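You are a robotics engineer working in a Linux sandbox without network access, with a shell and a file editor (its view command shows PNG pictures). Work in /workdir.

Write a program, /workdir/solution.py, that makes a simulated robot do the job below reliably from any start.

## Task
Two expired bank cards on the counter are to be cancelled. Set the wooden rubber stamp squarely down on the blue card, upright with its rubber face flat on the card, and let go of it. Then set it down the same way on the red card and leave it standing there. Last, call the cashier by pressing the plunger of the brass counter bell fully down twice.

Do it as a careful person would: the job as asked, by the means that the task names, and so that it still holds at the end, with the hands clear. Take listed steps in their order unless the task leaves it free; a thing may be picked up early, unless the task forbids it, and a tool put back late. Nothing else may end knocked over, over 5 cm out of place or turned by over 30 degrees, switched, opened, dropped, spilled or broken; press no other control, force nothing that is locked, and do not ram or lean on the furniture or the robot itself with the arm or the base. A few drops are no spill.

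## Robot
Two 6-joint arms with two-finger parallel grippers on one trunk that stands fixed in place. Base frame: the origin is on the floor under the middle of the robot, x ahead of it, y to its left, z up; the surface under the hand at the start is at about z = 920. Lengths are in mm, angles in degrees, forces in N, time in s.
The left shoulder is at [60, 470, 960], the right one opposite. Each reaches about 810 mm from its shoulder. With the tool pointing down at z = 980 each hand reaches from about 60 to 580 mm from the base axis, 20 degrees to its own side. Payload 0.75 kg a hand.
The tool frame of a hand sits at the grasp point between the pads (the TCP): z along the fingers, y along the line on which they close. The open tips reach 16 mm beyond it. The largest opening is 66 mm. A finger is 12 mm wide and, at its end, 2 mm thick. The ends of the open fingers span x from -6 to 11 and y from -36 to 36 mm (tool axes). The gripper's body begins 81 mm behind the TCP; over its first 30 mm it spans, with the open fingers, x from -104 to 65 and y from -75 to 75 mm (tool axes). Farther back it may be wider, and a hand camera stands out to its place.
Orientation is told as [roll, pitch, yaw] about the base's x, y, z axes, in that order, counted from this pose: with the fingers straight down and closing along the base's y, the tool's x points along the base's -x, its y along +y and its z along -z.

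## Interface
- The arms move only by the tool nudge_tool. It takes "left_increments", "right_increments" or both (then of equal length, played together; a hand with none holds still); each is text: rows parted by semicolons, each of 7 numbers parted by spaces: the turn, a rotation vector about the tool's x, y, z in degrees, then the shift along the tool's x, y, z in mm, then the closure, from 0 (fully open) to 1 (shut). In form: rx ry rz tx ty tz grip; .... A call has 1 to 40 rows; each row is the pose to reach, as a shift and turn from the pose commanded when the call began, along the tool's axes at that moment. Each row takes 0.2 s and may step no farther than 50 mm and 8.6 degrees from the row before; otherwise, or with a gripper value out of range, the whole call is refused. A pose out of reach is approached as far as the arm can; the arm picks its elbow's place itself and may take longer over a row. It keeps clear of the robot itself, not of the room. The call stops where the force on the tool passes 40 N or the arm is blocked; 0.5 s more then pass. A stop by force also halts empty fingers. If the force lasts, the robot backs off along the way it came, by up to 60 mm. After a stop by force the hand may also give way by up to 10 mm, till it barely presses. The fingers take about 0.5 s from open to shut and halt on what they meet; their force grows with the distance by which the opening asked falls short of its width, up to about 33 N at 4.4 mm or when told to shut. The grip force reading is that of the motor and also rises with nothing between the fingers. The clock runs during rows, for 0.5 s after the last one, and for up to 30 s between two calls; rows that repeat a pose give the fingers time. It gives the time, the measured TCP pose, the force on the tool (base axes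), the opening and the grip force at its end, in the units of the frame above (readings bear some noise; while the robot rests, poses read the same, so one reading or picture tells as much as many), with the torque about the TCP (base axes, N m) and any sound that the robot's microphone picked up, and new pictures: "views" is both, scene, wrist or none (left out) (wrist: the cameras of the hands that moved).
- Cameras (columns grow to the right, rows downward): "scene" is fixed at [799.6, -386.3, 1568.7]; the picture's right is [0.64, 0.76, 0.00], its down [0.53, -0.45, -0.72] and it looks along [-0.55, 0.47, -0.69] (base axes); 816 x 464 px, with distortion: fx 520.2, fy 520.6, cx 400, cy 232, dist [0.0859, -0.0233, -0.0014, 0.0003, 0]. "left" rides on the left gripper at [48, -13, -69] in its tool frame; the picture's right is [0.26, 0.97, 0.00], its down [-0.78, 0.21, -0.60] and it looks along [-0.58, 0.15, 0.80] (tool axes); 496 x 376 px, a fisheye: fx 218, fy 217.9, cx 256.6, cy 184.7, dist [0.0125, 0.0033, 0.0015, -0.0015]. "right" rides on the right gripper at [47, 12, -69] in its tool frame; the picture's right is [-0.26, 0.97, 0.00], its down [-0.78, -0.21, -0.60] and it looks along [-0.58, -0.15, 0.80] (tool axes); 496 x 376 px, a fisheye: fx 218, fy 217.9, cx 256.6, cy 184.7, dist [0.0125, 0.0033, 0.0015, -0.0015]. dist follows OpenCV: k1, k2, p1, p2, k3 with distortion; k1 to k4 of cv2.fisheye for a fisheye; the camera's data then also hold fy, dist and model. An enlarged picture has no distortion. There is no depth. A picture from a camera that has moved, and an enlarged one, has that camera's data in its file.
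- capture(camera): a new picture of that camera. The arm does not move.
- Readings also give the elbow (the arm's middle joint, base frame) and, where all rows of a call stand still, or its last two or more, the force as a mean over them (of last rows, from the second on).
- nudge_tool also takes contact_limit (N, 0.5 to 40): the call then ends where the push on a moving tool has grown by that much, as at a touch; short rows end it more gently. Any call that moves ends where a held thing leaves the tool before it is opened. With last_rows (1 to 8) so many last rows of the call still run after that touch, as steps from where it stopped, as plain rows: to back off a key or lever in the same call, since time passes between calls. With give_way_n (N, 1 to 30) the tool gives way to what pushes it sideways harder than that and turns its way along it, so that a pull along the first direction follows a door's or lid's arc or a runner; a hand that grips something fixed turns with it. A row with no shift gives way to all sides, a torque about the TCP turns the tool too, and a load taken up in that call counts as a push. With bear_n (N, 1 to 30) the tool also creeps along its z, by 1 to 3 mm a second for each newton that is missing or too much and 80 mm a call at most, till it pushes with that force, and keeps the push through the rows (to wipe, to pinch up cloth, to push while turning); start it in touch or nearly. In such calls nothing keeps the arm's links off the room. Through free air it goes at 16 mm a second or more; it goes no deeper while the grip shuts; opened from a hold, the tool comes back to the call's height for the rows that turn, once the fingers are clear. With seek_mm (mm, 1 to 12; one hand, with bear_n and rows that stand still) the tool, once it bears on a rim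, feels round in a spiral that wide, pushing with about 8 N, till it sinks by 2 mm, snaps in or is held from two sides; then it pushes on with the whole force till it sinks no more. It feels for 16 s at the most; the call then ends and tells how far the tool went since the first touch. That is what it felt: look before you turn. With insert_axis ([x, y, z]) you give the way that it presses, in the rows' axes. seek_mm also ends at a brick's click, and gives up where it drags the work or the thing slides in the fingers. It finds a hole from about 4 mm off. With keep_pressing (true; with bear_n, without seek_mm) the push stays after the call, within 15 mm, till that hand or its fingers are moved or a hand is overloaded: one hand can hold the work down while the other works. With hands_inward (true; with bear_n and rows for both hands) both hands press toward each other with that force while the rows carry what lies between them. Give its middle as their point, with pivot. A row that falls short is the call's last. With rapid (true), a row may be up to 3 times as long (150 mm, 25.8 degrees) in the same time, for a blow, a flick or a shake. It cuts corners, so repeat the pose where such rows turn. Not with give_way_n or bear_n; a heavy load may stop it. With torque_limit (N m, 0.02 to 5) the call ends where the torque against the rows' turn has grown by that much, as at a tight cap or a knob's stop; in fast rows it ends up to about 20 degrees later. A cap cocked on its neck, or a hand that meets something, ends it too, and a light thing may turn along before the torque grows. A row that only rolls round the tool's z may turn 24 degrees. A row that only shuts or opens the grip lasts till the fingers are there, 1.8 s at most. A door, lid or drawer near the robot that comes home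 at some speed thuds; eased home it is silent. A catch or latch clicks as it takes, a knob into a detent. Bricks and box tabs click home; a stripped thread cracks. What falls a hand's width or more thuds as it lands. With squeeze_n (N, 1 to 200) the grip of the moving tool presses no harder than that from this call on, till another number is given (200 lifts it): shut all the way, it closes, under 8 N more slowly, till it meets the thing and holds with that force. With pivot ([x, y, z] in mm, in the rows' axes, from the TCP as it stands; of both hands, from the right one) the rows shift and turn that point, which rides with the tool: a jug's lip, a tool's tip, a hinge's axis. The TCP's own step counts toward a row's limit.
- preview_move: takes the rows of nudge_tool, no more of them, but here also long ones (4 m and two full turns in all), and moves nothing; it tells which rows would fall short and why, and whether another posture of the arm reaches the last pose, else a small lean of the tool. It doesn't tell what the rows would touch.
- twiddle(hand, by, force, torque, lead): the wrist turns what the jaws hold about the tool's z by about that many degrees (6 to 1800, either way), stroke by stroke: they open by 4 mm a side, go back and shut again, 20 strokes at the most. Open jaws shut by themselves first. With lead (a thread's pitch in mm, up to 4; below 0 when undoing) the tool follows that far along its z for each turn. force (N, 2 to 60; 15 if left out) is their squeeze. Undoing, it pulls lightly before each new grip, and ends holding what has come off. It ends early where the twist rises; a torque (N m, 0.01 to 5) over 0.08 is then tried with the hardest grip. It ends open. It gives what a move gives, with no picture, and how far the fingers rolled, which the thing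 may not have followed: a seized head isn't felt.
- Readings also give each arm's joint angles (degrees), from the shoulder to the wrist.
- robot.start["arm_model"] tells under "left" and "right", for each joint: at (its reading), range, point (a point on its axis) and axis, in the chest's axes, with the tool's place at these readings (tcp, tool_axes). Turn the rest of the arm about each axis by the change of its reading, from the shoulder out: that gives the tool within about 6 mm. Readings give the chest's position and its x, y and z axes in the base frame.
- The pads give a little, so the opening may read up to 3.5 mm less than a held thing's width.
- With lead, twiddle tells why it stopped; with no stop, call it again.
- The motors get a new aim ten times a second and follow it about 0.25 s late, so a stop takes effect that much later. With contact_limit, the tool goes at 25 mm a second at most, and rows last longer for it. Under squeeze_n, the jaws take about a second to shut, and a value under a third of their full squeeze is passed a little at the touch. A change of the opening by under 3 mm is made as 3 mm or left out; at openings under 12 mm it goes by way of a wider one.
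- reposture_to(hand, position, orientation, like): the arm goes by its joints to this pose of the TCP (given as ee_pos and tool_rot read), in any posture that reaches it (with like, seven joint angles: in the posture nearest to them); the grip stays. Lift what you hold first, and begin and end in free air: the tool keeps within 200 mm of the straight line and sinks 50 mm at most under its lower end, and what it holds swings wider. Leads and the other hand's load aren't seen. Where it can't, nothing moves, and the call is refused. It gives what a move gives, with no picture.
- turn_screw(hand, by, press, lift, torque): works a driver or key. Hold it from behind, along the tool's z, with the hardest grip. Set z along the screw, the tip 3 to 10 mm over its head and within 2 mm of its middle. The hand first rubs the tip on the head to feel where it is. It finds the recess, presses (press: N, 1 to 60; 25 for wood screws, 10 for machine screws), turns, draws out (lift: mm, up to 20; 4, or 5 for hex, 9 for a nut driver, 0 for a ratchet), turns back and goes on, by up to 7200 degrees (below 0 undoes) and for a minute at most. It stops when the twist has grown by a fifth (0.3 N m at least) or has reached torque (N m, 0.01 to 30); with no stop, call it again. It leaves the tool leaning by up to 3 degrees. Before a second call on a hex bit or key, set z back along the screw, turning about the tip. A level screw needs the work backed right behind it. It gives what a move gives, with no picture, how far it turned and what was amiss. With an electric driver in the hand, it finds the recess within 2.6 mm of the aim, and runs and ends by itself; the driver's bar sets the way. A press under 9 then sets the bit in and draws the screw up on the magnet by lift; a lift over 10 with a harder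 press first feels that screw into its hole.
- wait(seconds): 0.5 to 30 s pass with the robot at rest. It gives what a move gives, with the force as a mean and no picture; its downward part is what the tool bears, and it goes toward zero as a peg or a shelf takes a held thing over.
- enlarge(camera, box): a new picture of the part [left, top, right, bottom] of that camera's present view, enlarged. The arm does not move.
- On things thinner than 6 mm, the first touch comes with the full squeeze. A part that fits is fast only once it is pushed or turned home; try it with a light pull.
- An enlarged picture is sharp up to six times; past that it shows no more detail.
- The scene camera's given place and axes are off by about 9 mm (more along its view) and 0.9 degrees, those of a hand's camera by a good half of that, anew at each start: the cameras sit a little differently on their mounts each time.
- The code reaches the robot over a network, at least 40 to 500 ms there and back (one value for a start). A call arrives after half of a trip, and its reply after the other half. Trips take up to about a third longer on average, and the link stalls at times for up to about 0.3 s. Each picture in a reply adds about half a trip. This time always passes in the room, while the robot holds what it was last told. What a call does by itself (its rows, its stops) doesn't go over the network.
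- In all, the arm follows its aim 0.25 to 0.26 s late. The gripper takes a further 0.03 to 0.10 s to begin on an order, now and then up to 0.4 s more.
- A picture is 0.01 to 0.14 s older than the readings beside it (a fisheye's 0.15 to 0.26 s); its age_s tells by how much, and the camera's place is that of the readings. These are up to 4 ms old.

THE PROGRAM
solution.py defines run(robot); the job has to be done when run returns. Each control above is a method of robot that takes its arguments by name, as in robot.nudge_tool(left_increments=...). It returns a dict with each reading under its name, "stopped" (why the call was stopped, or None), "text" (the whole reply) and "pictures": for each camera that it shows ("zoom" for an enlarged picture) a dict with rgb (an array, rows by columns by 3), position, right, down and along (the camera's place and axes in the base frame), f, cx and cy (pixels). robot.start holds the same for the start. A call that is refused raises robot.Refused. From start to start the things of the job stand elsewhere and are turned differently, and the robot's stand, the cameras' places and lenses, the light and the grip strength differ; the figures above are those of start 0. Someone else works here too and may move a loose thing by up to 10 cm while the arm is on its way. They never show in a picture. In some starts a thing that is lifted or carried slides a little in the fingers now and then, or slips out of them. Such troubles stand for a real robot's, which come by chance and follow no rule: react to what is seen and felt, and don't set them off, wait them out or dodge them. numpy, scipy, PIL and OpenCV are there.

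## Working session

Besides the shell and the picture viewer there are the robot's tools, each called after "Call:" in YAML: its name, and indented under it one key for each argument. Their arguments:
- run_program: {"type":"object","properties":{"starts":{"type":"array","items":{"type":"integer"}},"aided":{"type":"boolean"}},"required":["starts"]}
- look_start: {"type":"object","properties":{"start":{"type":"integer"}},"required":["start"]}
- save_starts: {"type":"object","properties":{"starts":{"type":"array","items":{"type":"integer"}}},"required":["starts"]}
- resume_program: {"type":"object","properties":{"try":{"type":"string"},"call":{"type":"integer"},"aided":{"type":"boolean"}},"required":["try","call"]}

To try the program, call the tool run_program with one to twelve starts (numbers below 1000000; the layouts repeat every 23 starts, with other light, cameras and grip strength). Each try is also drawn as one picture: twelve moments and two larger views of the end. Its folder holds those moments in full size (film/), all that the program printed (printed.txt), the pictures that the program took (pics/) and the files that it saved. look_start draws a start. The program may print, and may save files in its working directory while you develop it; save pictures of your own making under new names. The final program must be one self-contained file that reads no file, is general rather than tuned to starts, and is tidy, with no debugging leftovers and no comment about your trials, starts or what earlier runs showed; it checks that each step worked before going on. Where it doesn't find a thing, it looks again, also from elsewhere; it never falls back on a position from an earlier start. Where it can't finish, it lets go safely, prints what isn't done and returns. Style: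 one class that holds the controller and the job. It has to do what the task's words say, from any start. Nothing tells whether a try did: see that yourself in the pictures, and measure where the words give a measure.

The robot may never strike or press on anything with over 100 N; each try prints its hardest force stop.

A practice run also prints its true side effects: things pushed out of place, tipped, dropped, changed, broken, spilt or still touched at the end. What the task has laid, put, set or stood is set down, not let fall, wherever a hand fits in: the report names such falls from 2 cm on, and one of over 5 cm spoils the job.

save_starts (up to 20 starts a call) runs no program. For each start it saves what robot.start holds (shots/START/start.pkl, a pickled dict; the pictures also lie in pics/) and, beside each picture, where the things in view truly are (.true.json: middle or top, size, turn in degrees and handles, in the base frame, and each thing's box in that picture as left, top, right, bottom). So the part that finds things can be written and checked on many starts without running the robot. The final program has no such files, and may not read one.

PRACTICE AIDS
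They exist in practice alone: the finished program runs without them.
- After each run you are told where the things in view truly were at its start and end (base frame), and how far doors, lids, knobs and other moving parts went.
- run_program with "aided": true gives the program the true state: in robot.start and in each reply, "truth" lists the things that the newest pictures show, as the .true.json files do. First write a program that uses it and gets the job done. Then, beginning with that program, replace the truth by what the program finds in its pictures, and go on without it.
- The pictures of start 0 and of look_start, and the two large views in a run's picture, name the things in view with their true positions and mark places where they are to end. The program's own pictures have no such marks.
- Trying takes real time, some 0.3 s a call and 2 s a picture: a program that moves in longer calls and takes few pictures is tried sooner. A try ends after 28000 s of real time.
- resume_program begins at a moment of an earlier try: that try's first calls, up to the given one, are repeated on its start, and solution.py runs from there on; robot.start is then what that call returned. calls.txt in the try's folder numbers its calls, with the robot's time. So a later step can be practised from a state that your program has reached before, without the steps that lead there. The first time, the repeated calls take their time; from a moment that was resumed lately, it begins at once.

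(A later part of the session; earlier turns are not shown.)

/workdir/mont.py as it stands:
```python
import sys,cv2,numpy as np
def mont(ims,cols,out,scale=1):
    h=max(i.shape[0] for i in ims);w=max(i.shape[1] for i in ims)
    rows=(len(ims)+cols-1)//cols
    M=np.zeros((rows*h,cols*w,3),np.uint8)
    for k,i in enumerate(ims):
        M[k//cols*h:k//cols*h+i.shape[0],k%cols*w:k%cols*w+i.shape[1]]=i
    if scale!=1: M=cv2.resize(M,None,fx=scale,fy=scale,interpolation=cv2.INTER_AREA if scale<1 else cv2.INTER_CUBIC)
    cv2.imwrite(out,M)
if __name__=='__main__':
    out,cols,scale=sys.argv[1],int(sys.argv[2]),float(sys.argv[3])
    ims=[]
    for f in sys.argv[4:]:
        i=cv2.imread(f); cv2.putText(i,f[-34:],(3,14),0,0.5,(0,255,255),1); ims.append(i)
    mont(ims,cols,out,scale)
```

View /workdir/v/a.png

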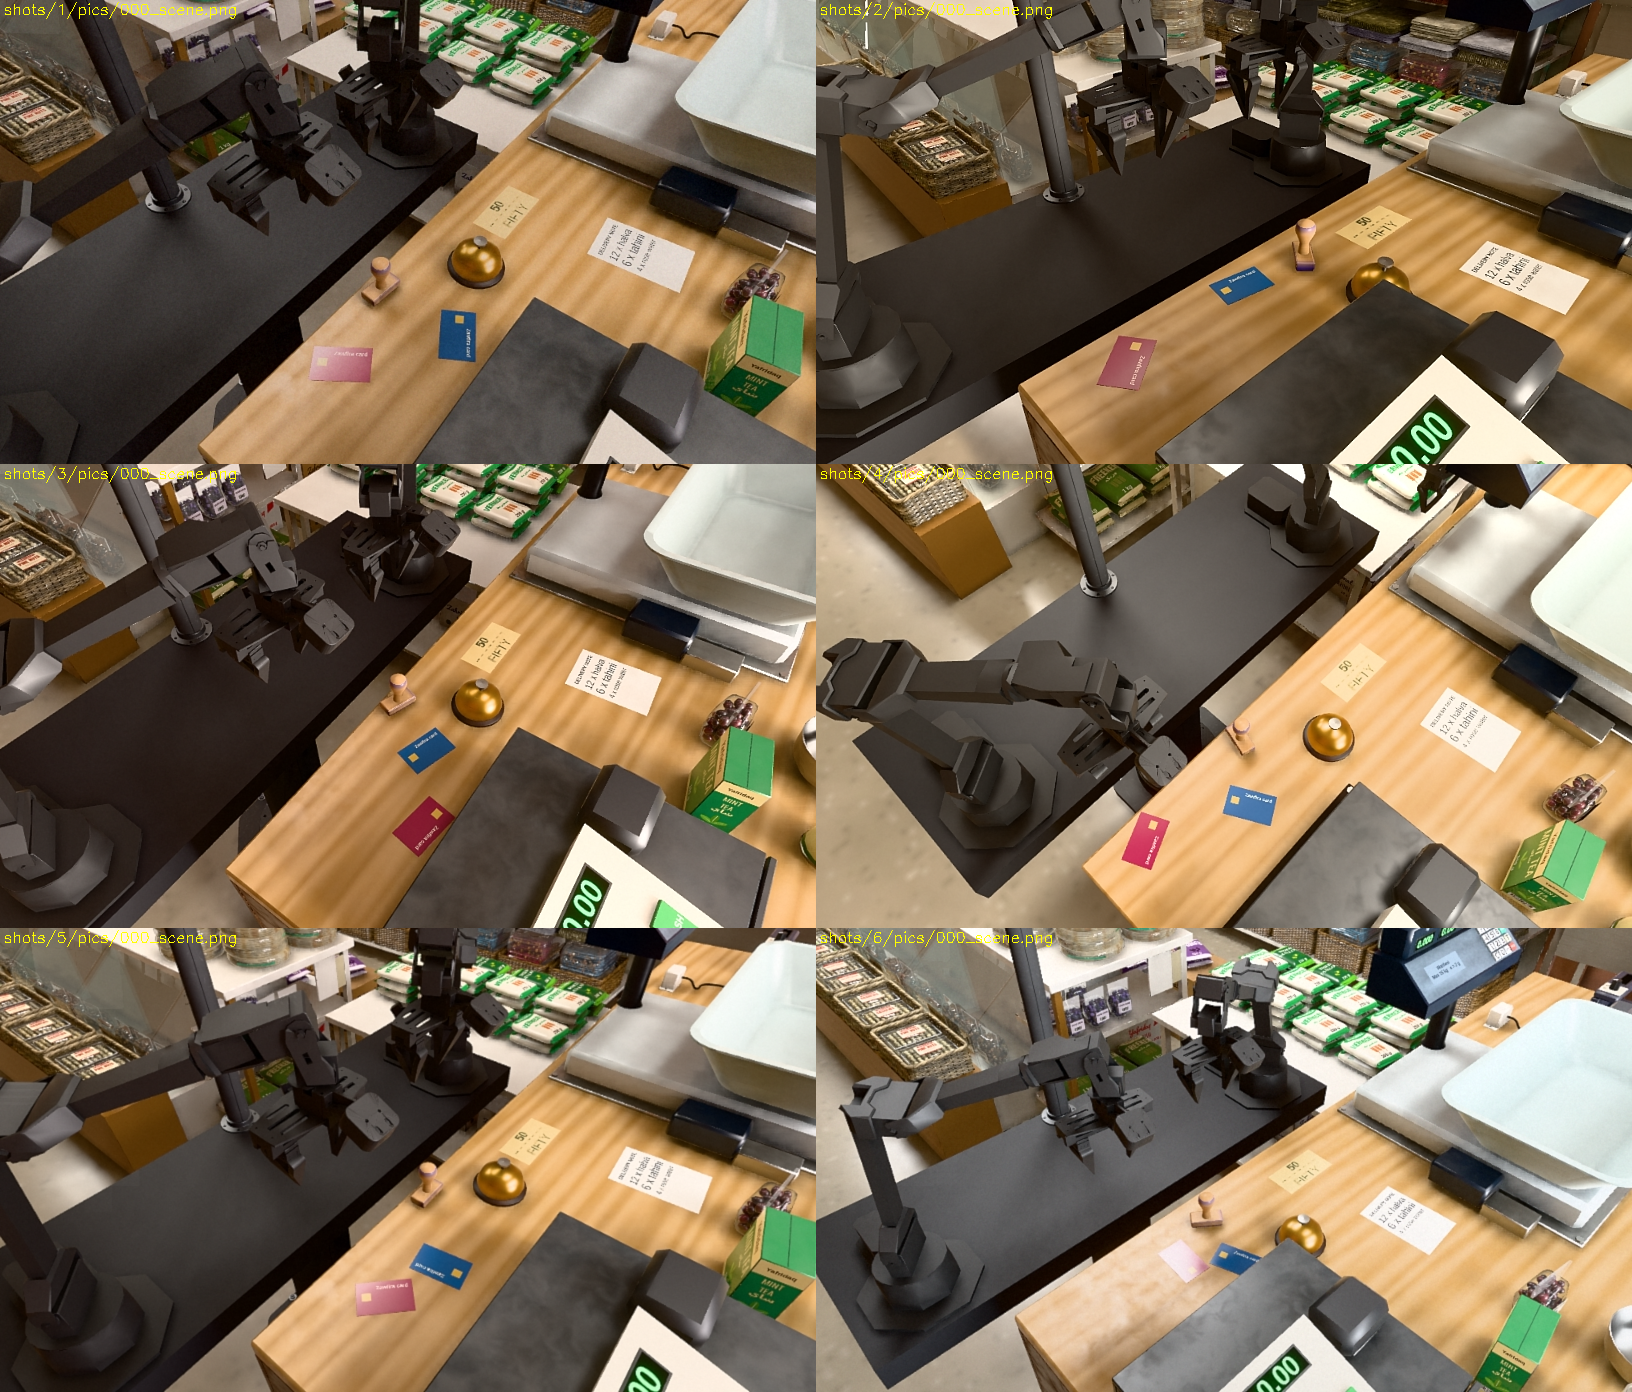

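View /workdir/v/b.png

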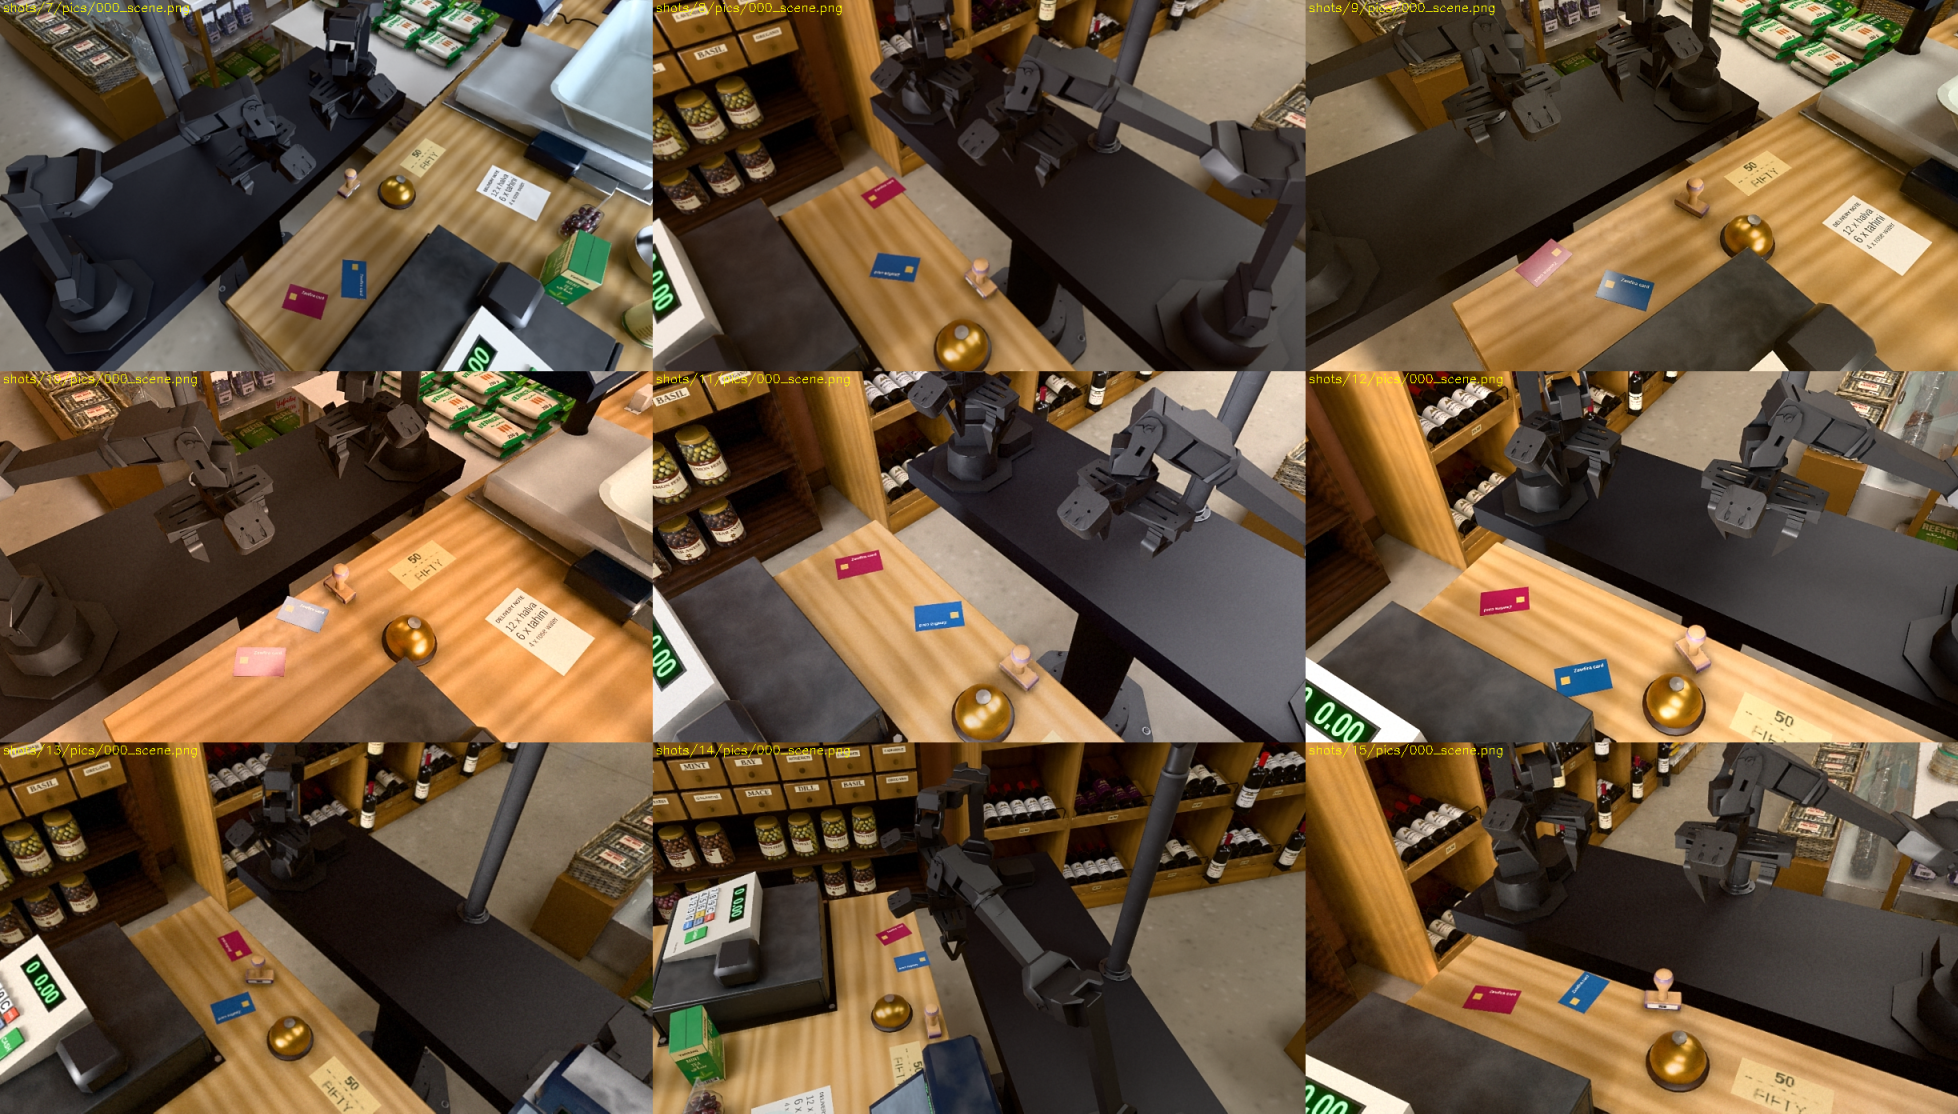

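View /workdir/v/c.png

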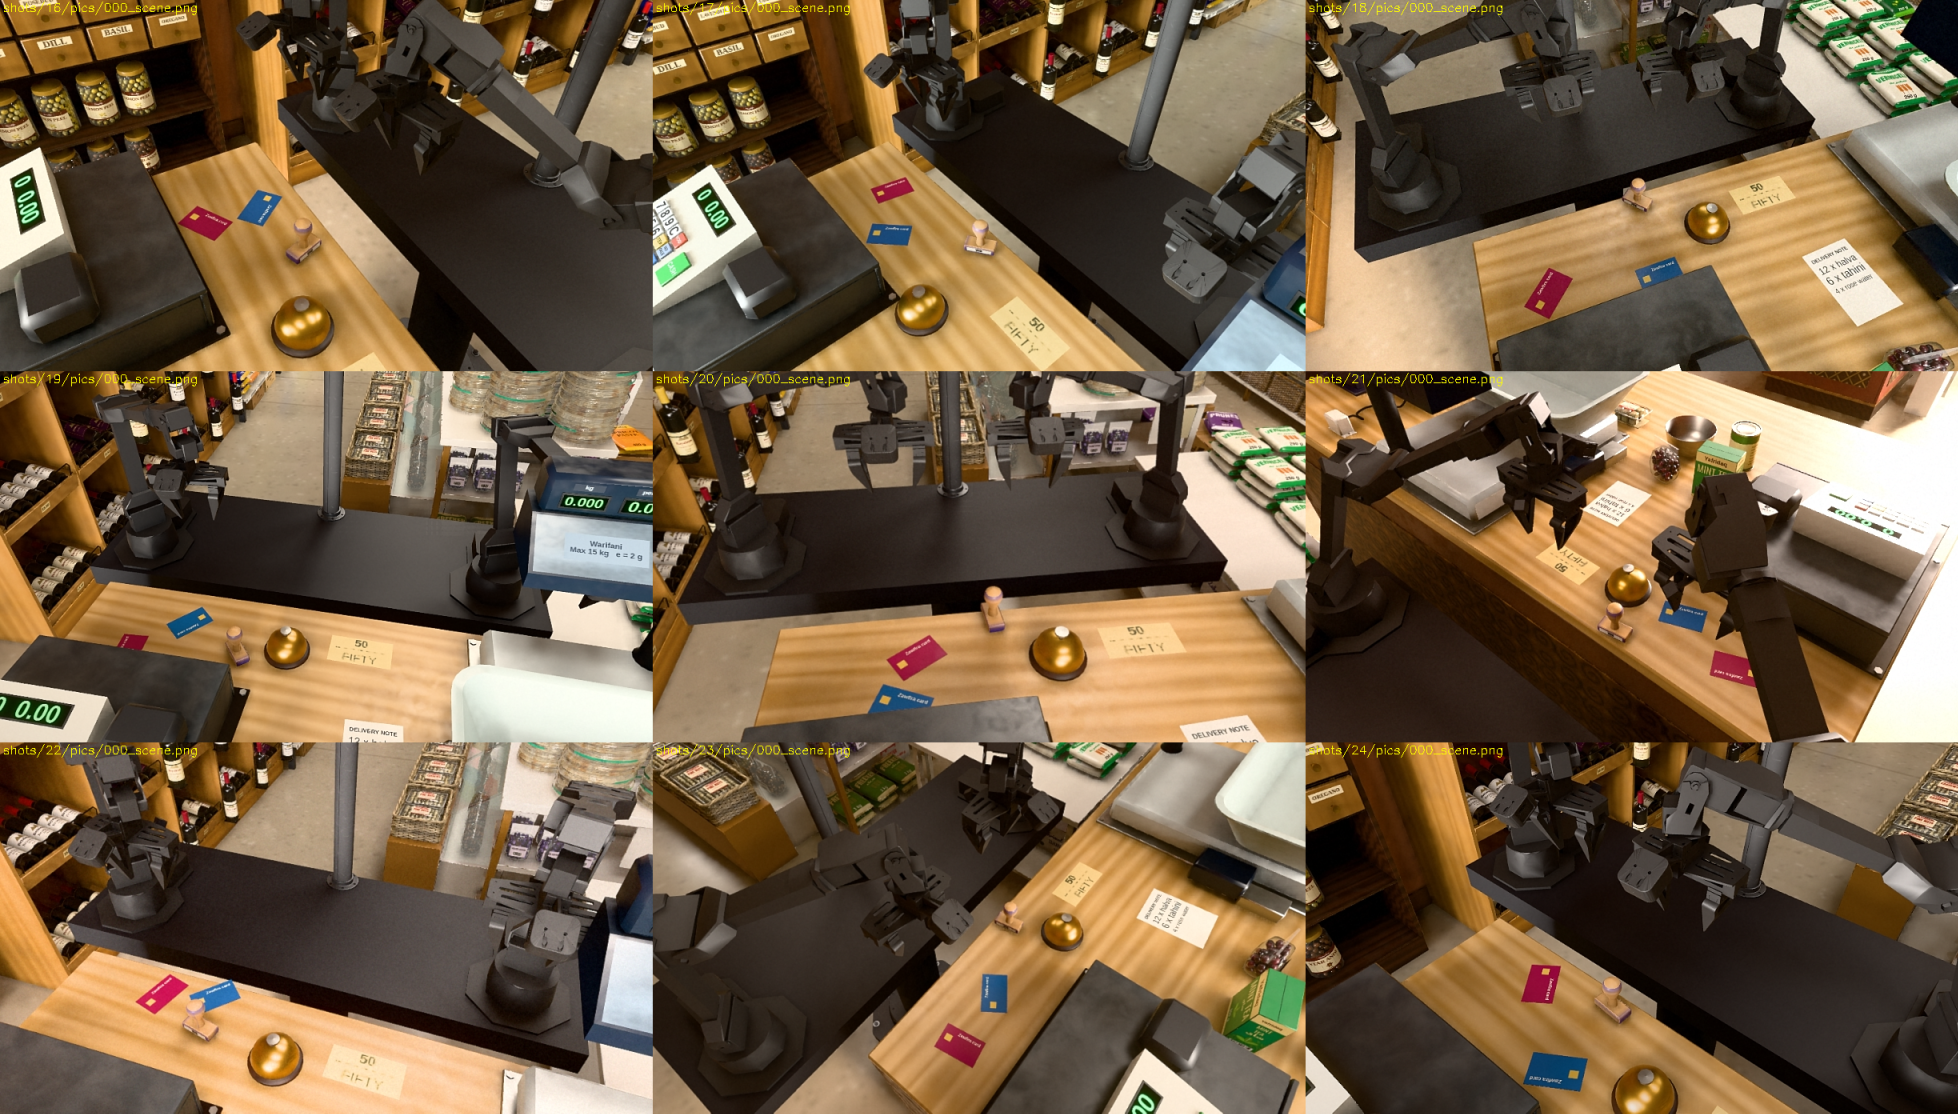

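```bash
cd /workdir; python3 mont.py v/a.png 4 1 shots/{1,2,4,6,10,13}/pics/000_{right,left}.png; python3 - <<'E'
import cv2,json,numpy as np
from mont import mont
ims=[]
for i in range(24):
    t=json.load(open(f'shots/{i}/pics/000_scene.true.json'))['things']
    b=t[0]['box']; cx,cy=(b[0]+b[2])//2,(b[1]+b[3])//2
    im=cv2.imread(f'shots/{i}/pics/000_scene.png')
    c=cv2.getRectSubPix(im,(80,80),(cx,cy))
    ims.append(cv2.resize(c,None,fx=3,fy=3,interpolation=cv2.INTER_CUBIC))
mont(ims,6,'v/b.png')
E
```

```text
(no output)
```

View /workdir/v/a.png

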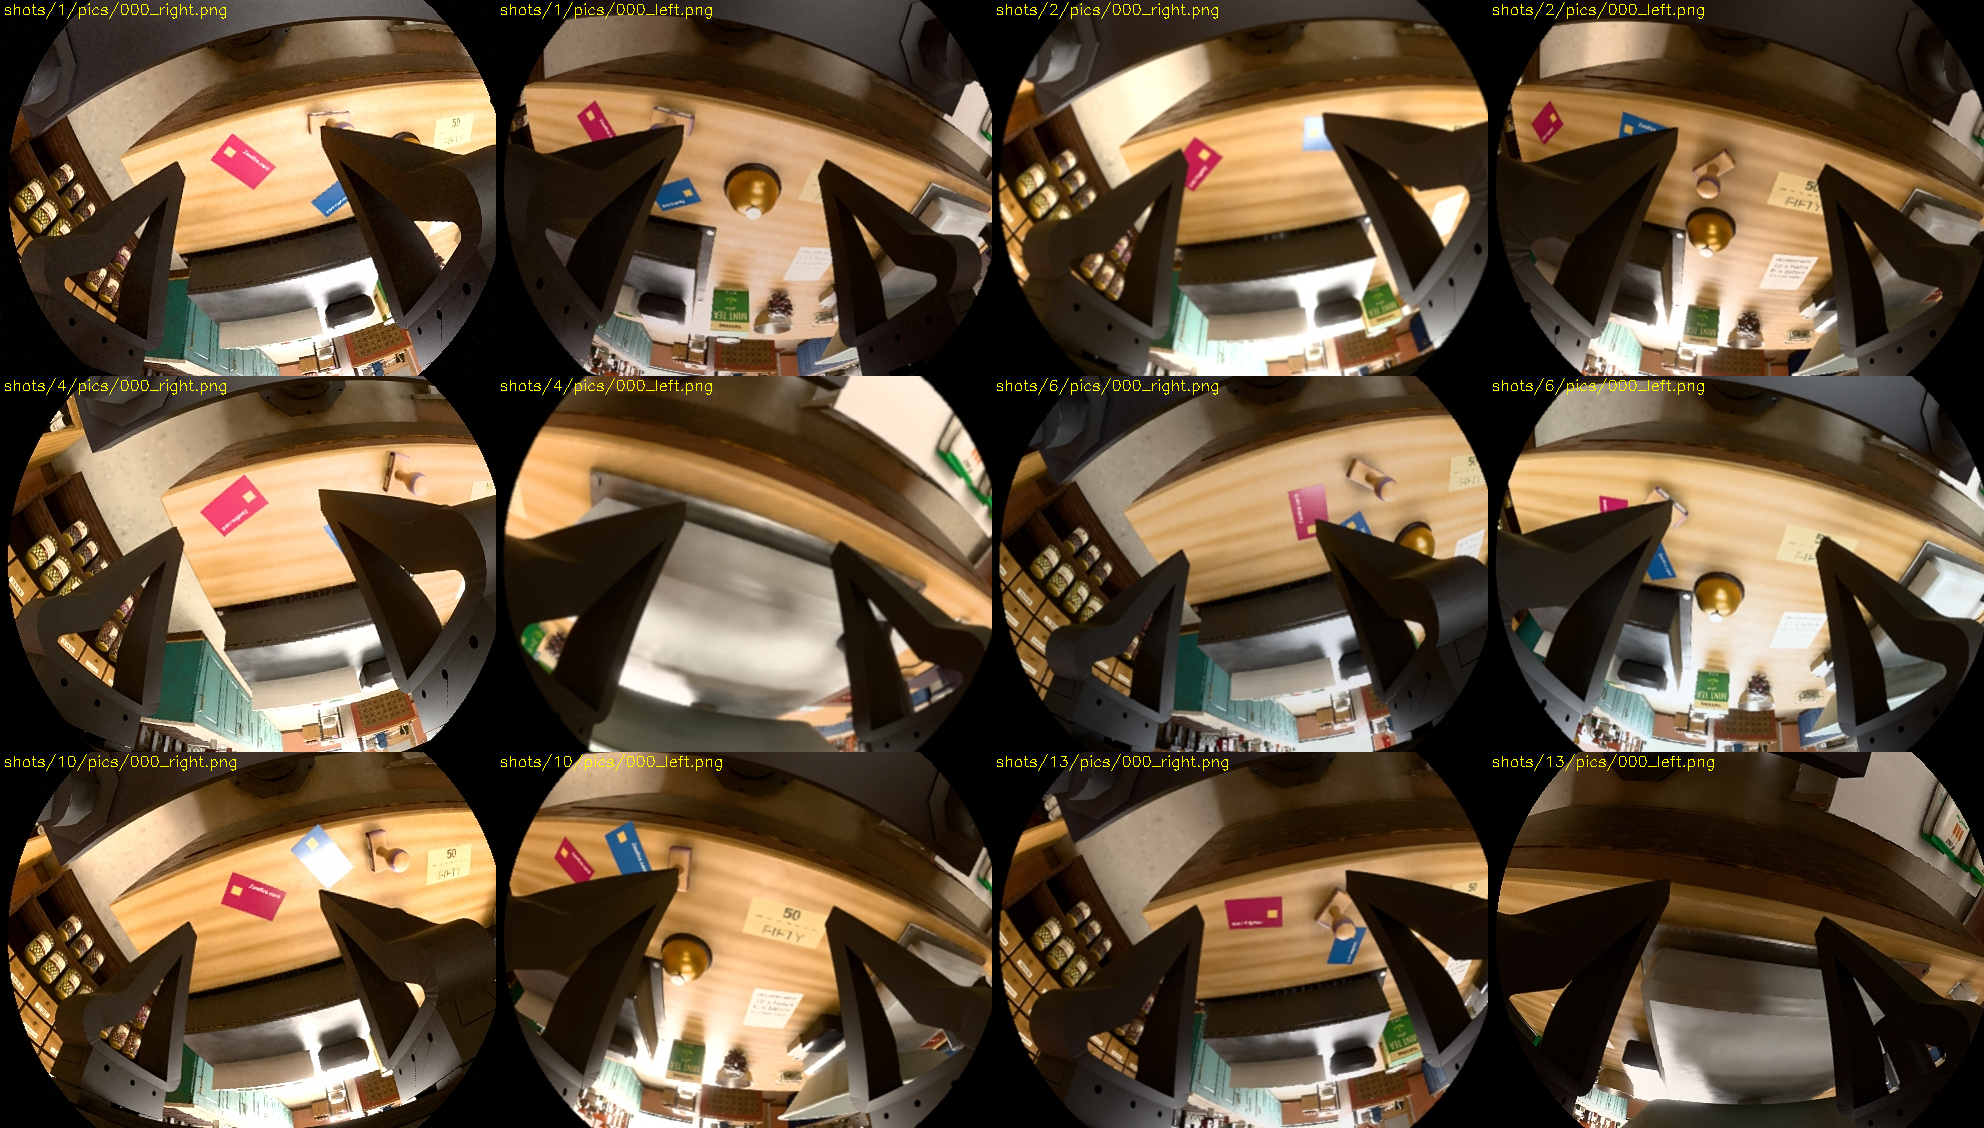

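View /workdir/v/b.png

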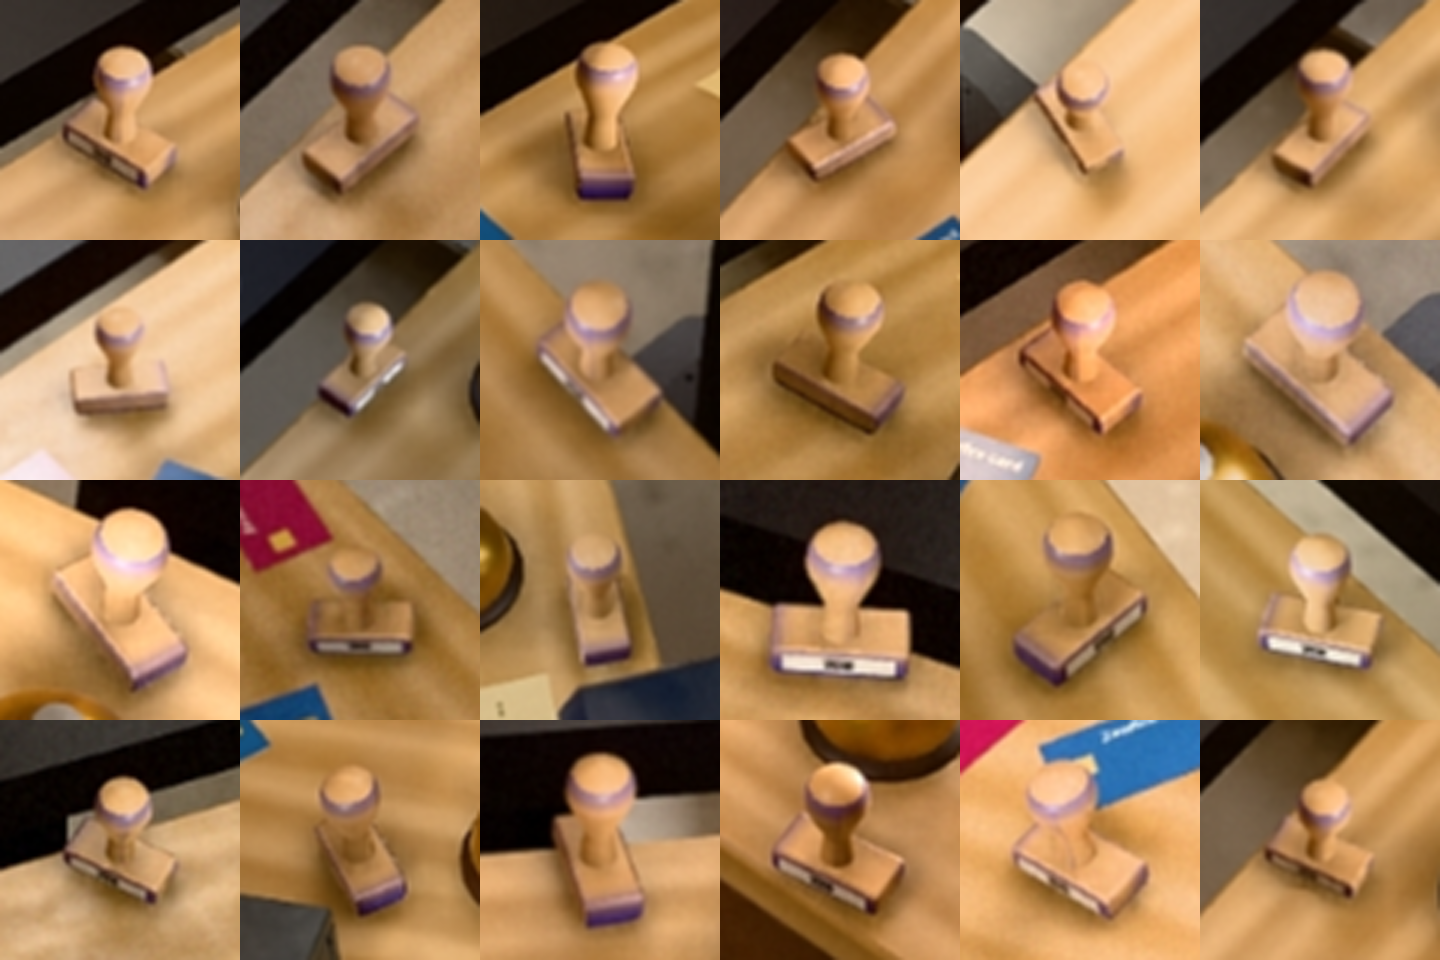

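```bash
cd /workdir; cat > base.py <<'E'
import numpy as np, cv2, pickle
from scipy.spatial.transform import Rotation as Rot
DOWN=np.diag([-1.,1.,-1.])
def rot_of(rpy): return Rot.from_euler('xyz',rpy,degrees=True).as_matrix()@DOWN
def tool_R(az,lean): return rot_of([0,-lean,az])
class Base:
    def __init__(s,robot):
        s.robot=robot; s.last=robot.start; s.log=[('start',robot.start)]; s.grip={'left':0.,'right':0.}
    def rec(s,tag,r):
        s.log.append((tag,r))
        if 'left_ee_pos' in r: s.last=r
        return r
    def pose(s,h): return np.array(s.last[h+'_ee_pos'],float),rot_of(s.last[h+'_tool_rot'])
    def move(s,h,p=None,R=None,grip=None,step=30,tag='',hold=0,**kw):
        p0,R0=s.pose(h)
        d=np.zeros(3) if p is None else R0.T@(np.array(p,float)-p0)
        w=np.zeros(3) if R is None else Rot.from_matrix(R0.T@R).as_rotvec(degrees=True)
        if grip is not None: s.grip[h]=grip
        n=int(max(1,np.ceil(np.linalg.norm(d)/step),np.ceil(np.linalg.norm(w)/7)))
        rows=[np.r_[w*k/n,d*k/n,s.grip[h]] for k in list(range(1,n+1))+[n]*hold]
        r=s.robot.nudge_tool(**{h+'_increments':';'.join(' '.join('%.3f'%v for v in x) for x in rows)},**kw)
        s.rec(tag,r)
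        p1,R1=s.pose(h)
        print(tag,h,'t',r['time_s'],'pos',p1,'err',None if p is None else (p1-p).round(1),None if R is None else Rot.from_matrix(R1@R.T).as_rotvec(degrees=True).round(1),'F',r[h+'_contact_force'],'gap',r[h+'_finger_gap'],r[h+'_grasp_force'],r['stopped'])
        return r
    def save(s): pickle.dump(s.log,open('log.pkl','wb'))
E
cat base.py > solution.py; cat >> solution.py <<'E'
def run(robot):
    b=Base(robot)
    T=robot.start['truth']; print(T)
    th={}
    for t in (T if isinstance(T,list) else T['scene']): th.setdefault(t['name'],t)
    st=np.array(th['rubber stamp']['centre'])
    try:
        r=b.rec('z',robot.enlarge(camera='scene',box=[400,200,475,270])); print(r['text'],r.keys(),{k:(v if k!='rgb' else v.shape) for k,v in r['pictures']['zoom'].items()})
        r=b.rec('z',robot.enlarge(camera='scene',box=[440,220,576,297])); print({k:(v if k!='rgb' else v.shape) for k,v in r['pictures']['zoom'].items()})
        r=b.rec('z',robot.enlarge(camera='scene',box=[270,180,580,430])); print({k:(v if k!='rgb' else v.shape) for k,v in r['pictures']['zoom'].items()})
        R=tool_R(-40,0)
        r=b.move('left',[st[0],st[1],1080],R,views='both',tag='over'); print(r['text'])
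        b.move('left',[st[0],st[1],1080],R,tag='over')
        b.move('left',[st[0],st[1],1080],R,tag='over')
        b.move('left',[st[0],st[1],1030],R,views='both',tag='over')
        r=b.rec('z',robot.enlarge(camera='left',box=[170,30,340,200])); print({k:(v if k!='rgb' else v.shape) for k,v in r['pictures']['zoom'].items()})
        b.move('left',[st[0],st[1],985],R,views='both',tag='at',step=15)
        r=b.rec('z',robot.enlarge(camera='left',box=[150,20,370,240]))
        r=b.rec('z',robot.enlarge(camera='scene',box=[380,170,500,290]))
        b.move('left',grip=1,hold=4,views='both',tag='shut')
        r=b.rec('z',robot.enlarge(camera='scene',box=[380,170,500,290]))
        r=b.move('left',[st[0],st[1],1015],R,views='both',tag='lift',step=15); print(r['truth'])
        r=b.rec('z',robot.enlarge(camera='scene',box=[380,160,500,280]))
        r=b.move('left',[st[0],st[1],970],R,views='both',tag='down',step=5,contact_limit=4); print(r['text'],r['truth'])
        r=b.move('left',grip=0,hold=4,views='both',tag='open'); print(r['truth'])
        b.move('left',[st[0],st[1],1080],R,views='both',tag='over')
    finally: b.save()
E
```

```text
(no output)
```

Call:
run_program:
  starts: [0]
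  aided: true

```text
start 0: the program ran to its end; ended at 18 s after 18 calls; force stops 0; side effects: paid stamp tipped; paid stamp was dropped, not set down; picture: runs/003_start0/film.png
truly, at the start (base frame, mm): rubber stamp middle [338.0, 65.0, 959.0], turned 9.0 degrees; bank card middle [416.0, -94.0, 920.0], turned 125.0 degrees; bank card middle [429.0, -223.0, 920.0], turned 10.0 degrees; bell plunger middle [448.0, 120.0, 978.0], slid to -0.0 (shut 0.0, open 7.0); counter bell middle [448.0, 120.0, 944.0], turned 90.0 degrees; fifty banknote middle [400.0, 270.0, 921.0], its own corners [[433.0, 205.0, 920.0], [433.0, 335.0, 920.0], [367.0, 335.0, 920.0], [367.0, 205.0, 921.0]], 100% lying open
truly, at the end (base frame, mm): rubber stamp middle [337.0, 11.0, 936.0], turned 6.0 degrees; bank card middle [416.0, -94.0, 920.0], turned 125.0 degrees; bank card middle [429.0, -223.0, 920.0], turned 10.0 degrees; bell plunger middle [448.0, 120.0, 978.0], slid to -0.0 (shut 0.0, open 7.0); counter bell middle [448.0, 120.0, 944.0], turned 90.0 degrees; fifty banknote middle [400.0, 270.0, 921.0], its own corners [[433.0, 205.0, 920.0], [433.0, 335.0, 920.0], [367.0, 335.0, 920.0], [367.0, 205.0, 921.0]], 100% lying open; delivery note middle [630.0, 320.0, 920.0], its own corners [[707.0, 273.0, 920.0], [700.0, 378.0, 920.0], [552.0, 367.0, 920.0], [560.0, 263.0, 920.0]], 100% lying open
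truly, parts that move: bell plunger slides from 0 (shut) to 7 (open) mm: -0 at the start, -0 to -0 on the way, -0 at the end
20.0, 978.0], 'handles': [[448.0, 120.0, 985.0]], 'moves': 'slides', 'axis': [0.0, 0.0, -1.0], 'now': -0.0, 'shut_open': [0.0, 7.0]}, {'name': 'counter bell', 'centre': [448.0, 120.0, 944.0], 'size': [96.0, 96.0, 48.0], 'yaw': 90.0, 'tilt': 0, 'foot_top_z': [920.0, 968.0]}, {'name': 'fifty banknote', 'centre': [400.0, 270.0, 921.0], 'corners': [[367.0, 335.0, 920.0], [367.0, 205.0, 921.0], [433.0, 205.0, 920.0], [433.0, 335.0, 920.0]], 'top_z': 921.0, 'own_corners': [[433.0, 205.0, 920.0], [433.0, 335.0, 920.0], [367.0, 335.0, 920.0], [367.0, 205.0, 921.0]], 'lies_open': 1.0}, {'name': 'delivery note', 'centre': [630.0, 320.0, 920.0], 'corners': [[552.0, 367.0, 920.0], [560.0, 263.0, 920.0], [707.0, 273.0, 920.0], [700.0, 378.0, 920.0]], 'top_z': 921.0, 'own_corners': [[707.0, 273.0, 920.0], [700.0, 378.0, 920.0], [552.0, 367.0, 920.0], [560.0, 263.0, 920.0]], 'lies_open': 1.0}]
open left t 15.8 pos [ 336.2   63.9 1017.2] err None None F [9.1, -14.3, 6.8] gap 65.9 0.0 None
[{'name': 'rubber stamp', 'centre': [337.0, 11.0, 936.0], 'size': [62.0, 32.0, 78.0], 'yaw': 6.0, 'tilt': 89, 'foot_top_z': [919.0, 952.0], 'handles': [[339.0, -11.0, 936.0]]}, {'name': 'bank card', 'centre': [416.0, -94.0, 920.0], 'size': [86.0, 54.0, 1.0], 'yaw': 125.0, 'tilt': 0, 'foot_top_z': [920.0, 921.0]}, {'name': 'bank card', 'centre': [429.0, -223.0, 920.0], 'size': [86.0, 54.0, 1.0], 'yaw': 10.0, 'tilt': 0, 'foot_top_z': [920.0, 921.0]}, {'name': 'bell plunger', 'centre': [448.0, 120.0, 978.0], 'handles': [[448.0, 120.0, 985.0]], 'moves': 'slides', 'axis': [0.0, 0.0, -1.0], 'now': -0.0, 'shut_open': [0.0, 7.0]}, {'name': 'counter bell', 'centre': [448.0, 120.0, 944.0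], 'size': [96.0, 96.0, 48.0], 'yaw': 90.0, 'tilt': 0, 'foot_top_z': [920.0, 968.0]}, {'name': 'fifty banknote', 'centre': [400.0, 270.0, 921.0], 'corners': [[367.0, 335.0, 920.0], [367.0, 205.0, 921.0], [433.0, 205.0, 920.0], [433.0, 335.0, 920.0]], 'top_z': 921.0, 'own_corners': [[433.0, 205.0, 920.0], [433.0, 335.0, 920.0], [367.0, 335.0, 920.0], [367.0, 205.0, 921.0]], 'lies_open': 1.0}, {'name': 'delivery note', 'centre': [630.0, 320.0, 920.0], 'corners': [[552.0, 367.0, 920.0], [560.0, 263.0, 920.0], [707.0, 273.0, 920.0], [700.0, 378.0, 920.0]], 'top_z': 921.0, 'own_corners': [[707.0, 273.0, 920.0], [700.0, 378.0, 920.0], [552.0, 367.0, 920.0], [560.0, 263.0, 920.0]], 'lies_open': 1.0}]
over left t 17.5 pos [ 335.    69.8 1088.7] err [-3.   4.8  8.7] [-0.9 -0.7  0.1] F [-14.1, 19.3, -12.8] gap 65.9 0.1 None
```

```bash
cd /workdir; ls runs/003_start0 runs/003_start0/pics; cut -c1-420 runs/003_start0/printed.txt | grep -v '^right_\|^chest'; cat runs/003_start0/calls.txt | cut -c1-200
```

```text
runs/003_start0:
calls.txt
film
film.png
log.pkl
pics
printed.txt
solution.py

runs/003_start0/pics:
000_left.json
000_left.png
000_right.json
000_right.png
000_scene.json
000_scene.png
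001_zoom.json
001_zoom.png
002_zoom.json
002_zoom.png
003_zoom.json
003_zoom.png
004_left.json
004_left.png
004_scene.json
004_scene.png
007_left.json
007_left.png
007_scene.json
007_scene.png
008_zoom.json
008_zoom.png
009_left.json
009_left.png
009_scene.json
009_scene.png
010_zoom.json
010_zoom.png
011_zoom.json
011_zoom.png
012_left.json
012_left.png
012_scene.json
012_scene.png
013_zoom.json
013_zoom.png
014_left.json
014_left.png
014_scene.json
014_scene.png
015_zoom.json
015_zoom.png
016_left.json
016_left.png
016_scene.json
016_scene.png
017_left.json
017_left.png
017_scene.json
017_scene.png
018_left.json
018_left.png
018_scene.json
018_scene.png
[{'name': 'rubber stamp', 'centre': [338.0, 65.0, 959.0], 'size': [62.0, 32.0, 78.0], 'yaw': 9.0, 'tilt': 0, 'foot_top_z': [920.0, 998.0], 'handles': [[338.0, 65.0, 981.0]]}, {'name': 'bank card', 'centre': [416.0, -94.0, 920.0], 'size': [86.0, 54.0, 1.0], 'yaw': 125.0, 'tilt': 0, 'foot_top_z': [920.0, 921.0]}, {'name': 'bank card', 'centre': [429.0, -223.0, 920.0], 'size': [86.0, 54.0, 1.0], 'yaw': 10.0, 'tilt': 0, 
6.57 times; it has an f, cx and cy of its own dict_keys(['stopped', 'text', '6.57 times; it has an f, cx and cy of its own', 'truth', 'pictures']) {'position': array([ 799.6, -386.3, 1568.7]), 'right': array([0.6447, 0.7644, 0.    ]), 'down': array([ 0.5295, -0.4466, -0.7212]), 'along': array([-0.5513,  0.465 , -0.6927]), 'f': 3415.2, 'cx': 162.1, 'cy': 209.5, 'age_s': 0.111, 'rgb': (459, 816, 3)}
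{'position': array([ 799.6, -386.3, 1568.7]), 'right': array([0.6447, 0.7644, 0.    ]), 'down': array([ 0.5295, -0.4466, -0.7212]), 'along': array([-0.5513,  0.465 , -0.6927]), 'f': 3106.7, 'cx': -231.8, 'cy': 71.4, 'age_s': 0.101, 'rgb': (459, 816, 3)}
{'position': array([ 799.6, -386.3, 1568.7]), 'right': array([0.6447, 0.7644, 0.    ]), 'down': array([ 0.5295, -0.4466, -0.7212]), 'along': array([-0.5513,  0.465 , -0.6927]), 'f': 963.8, 'cx': 362.6, 'cy': 96.0, 'age_s': 0.105, 'rgb': (459, 816, 3)}
over left t 2.7 pos [ 336.6   66.4 1085. ] err [-1.4  1.4  5. ] [0.1 0.2 0.2] F [-13.8, 21.2, -11.6] gap 65.9 0.0 None
time_s: 2.7
left_ee_pos: [336.6, 66.4, 1085.0]
left_tool_rot: [0.0, 0.2, -39.8]
left_contact_force: [-13.8, 21.2, -11.6]
left_wrist_torque: [0.2, 0.06, 0.05]
left_finger_gap: 65.9
left_grasp_force: 0.0
left_joint angles: [55.6, 31.3, 0.0, 39.4, 0.1, 109.6, 15.8]
left_elbow: [177.1, 299.0, 1185.0]
left joints allow a turn about the tool's z of: [190.0, -160.0]
over left t 3.9 pos [ 339.1   62.8 1080.8] err [ 1.1 -2.2  0.8] [-0.6 -0.3 -0.3] F [2.6, -6.2, 8.3] gap 65.9 0.0 None
over left t 4.9 pos [ 338.9   64.5 1077.1] err [ 0.9 -0.5 -2.9] [-0.1  0.1 -0.1] F [4.5, -7.9, 6.9] gap 65.9 0.0 None
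over left t 6.0 pos [ 339.1   65.  1014.1] err [  1.1   0.  -15.9] [ 1.7  1.3 -0. ] F [15.1, -22.3, 6.2] gap 65.9 0.0 None
{'position': array([ 294.7,   84.2, 1084.4]), 'right': array([0.4259, 0.9046, 0.016 ]), 'down': array([ 0.7396, -0.3583,  0.5698]), 'along': array([ 0.5211, -0.2308, -0.8216]), 'f': 498.0, 'cx': 253.2, 'cy': 455.8, 'age_s': 0.234, 'rgb': (496, 496, 3)}
at left t 7.5 pos [338.6  65.5 985.7] err [0.6 0.5 0.7] [ 0.2  0.1 -0. ] F [14.1, -19.4, 3.5] gap 65.9 0.0 None
shut left t 10.5 pos [338.   66.3 986.2] err None None F [9.6, -14.7, 2.1] gap 29.9 33.4 None
lift left t 12.1 pos [ 336.7   65.1 1020.1] err [-1.3  0.1  5.1] [-0.2 -0.4  0. ] F [-4.4, 9.0, -8.2] gap 29.9 33.0 None
[{'name': 'rubber stamp', 'centre': [333.0, 60.0, 993.0], 'size': [62.0, 32.0, 78.0], 'yaw': 10.0, 'tilt': 0, 'foot_top_z': [954.0, 1032.0], 'handles': [[332.0, 60.0, 1015.0]]}, {'name': 'bank card', 'centre': [416.0, -94.0, 920.0], 'size': [86.0, 54.0, 1.0], 'yaw': 125.0, 'tilt': 0, 'foot_top_z': [920.0, 921.0]}, {'name': 'bank card', 'centre': [429.0, -223.0, 920.0], 'size': [86.0, 54.0, 1.0], 'yaw': 10.0, 'tilt': 
down left t 13.8 pos [ 336.6   65.1 1017.8] err [-1.4  0.1 47.8] [-0.1 -0.4  0. ] F [-6.3, 8.5, -6.9] gap 29.9 33.2 stopped in row 2 (left hand): the force on the tool changed by as much as was asked; the commanded pose now lies on the row's line, as far along as the tool got
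time_s: 13.8
left_ee_pos: [336.6, 65.1, 1017.8]
left_tool_rot: [0.2, -0.4, -40.0]
left_contact_force: [-6.3, 8.5, -6.9]
left_wrist_torque: [-0.29, -0.24, 0.0]
left_finger_gap: 29.9
left_grasp_force: 33.2
left_joint angles: [55.8, 27.1, 0.0, 59.5, -0.2, 93.1, 15.7]
left_elbow: [167.1, 313.1, 1199.9]
left joints allow a turn about the tool's z of: [190.0, -160.0]
stopped in row 2 (left hand): the force on the tool changed by as much as was asked; the commanded pose now lies on the row's line, as far along as the tool got [{'name': 'rubber stamp', 'centre': [332.0, 60.0, 991.0], 'size': [62.0, 32.0, 78.0], 'yaw': 10.0, 'tilt': 0, 'foot_top_z': [952.0, 1030.0], 'handles': [[332.0, 60.0, 1012.0]]}, {'name': 'bank card', 'centre': [416.0, -94.0, 920.0], 'size': [86.0, 54.0, 1.0],
open left t 15.8 pos [ 336.2   63.9 1017.2] err None None F [9.1, -14.3, 6.8] gap 65.9 0.0 None
[{'name': 'rubber stamp', 'centre': [337.0, 11.0, 936.0], 'size': [62.0, 32.0, 78.0], 'yaw': 6.0, 'tilt': 89, 'foot_top_z': [919.0, 952.0], 'handles': [[339.0, -11.0, 936.0]]}, {'name': 'bank card', 'centre': [416.0, -94.0, 920.0], 'size': [86.0, 54.0, 1.0], 'yaw': 125.0, 'tilt': 0, 'foot_top_z': [920.0, 921.0]}, {'name': 'bank card', 'centre': [429.0, -223.0, 920.0], 'size': [86.0, 54.0, 1.0], 'yaw': 10.0, 'tilt': 0
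over left t 17.5 pos [ 335.    69.8 1088.7] err [-3.   4.8  8.7] [-0.9 -0.7  0.1] F [-14.1, 19.3, -12.8] gap 65.9 0.1 None
1 0.2 s enlarge
2 0.5 s enlarge
3 0.7 s enlarge
4 2.7 s nudge_tool
5 3.9 s nudge_tool
6 4.9 s nudge_tool
7 6.0 s nudge_tool
8 6.3 s enlarge
9 7.5 s nudge_tool
10 7.9 s enlarge
11 8.3 s enlarge
12 10.5 s nudge_tool
13 10.9 s enlarge
14 12.1 s nudge_tool
15 12.5 s enlarge
16 13.8 s nudge_tool
17 15.8 s nudge_tool
18 17.5 s nudge_tool
```

View /workdir/runs/003_start0/film.png

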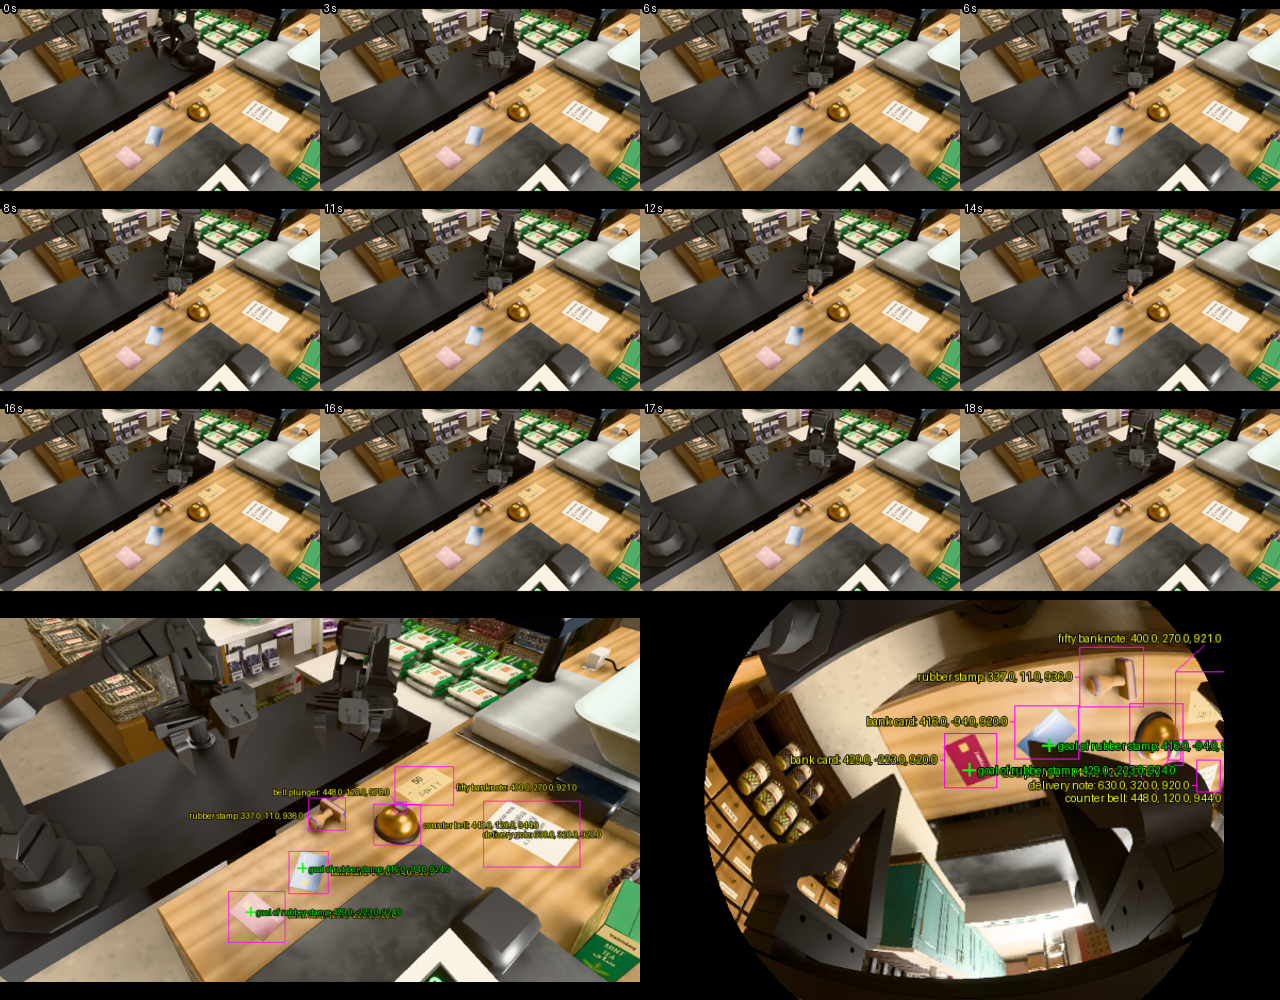

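```bash
cd /workdir/runs/003_start0/pics; python3 ../../../mont.py ../../../v/a.png 2 1 001_zoom.png 002_zoom.png 003_zoom.png 011_zoom.png 013_zoom.png 015_zoom.png;  python3 ../../../mont.py ../../../v/b.png 4 1 004_left.png 007_left.png 008_zoom.png 009_left.png 010_zoom.png 012_left.png 014_left.png 018_left.png
```

```text
(no output)
```

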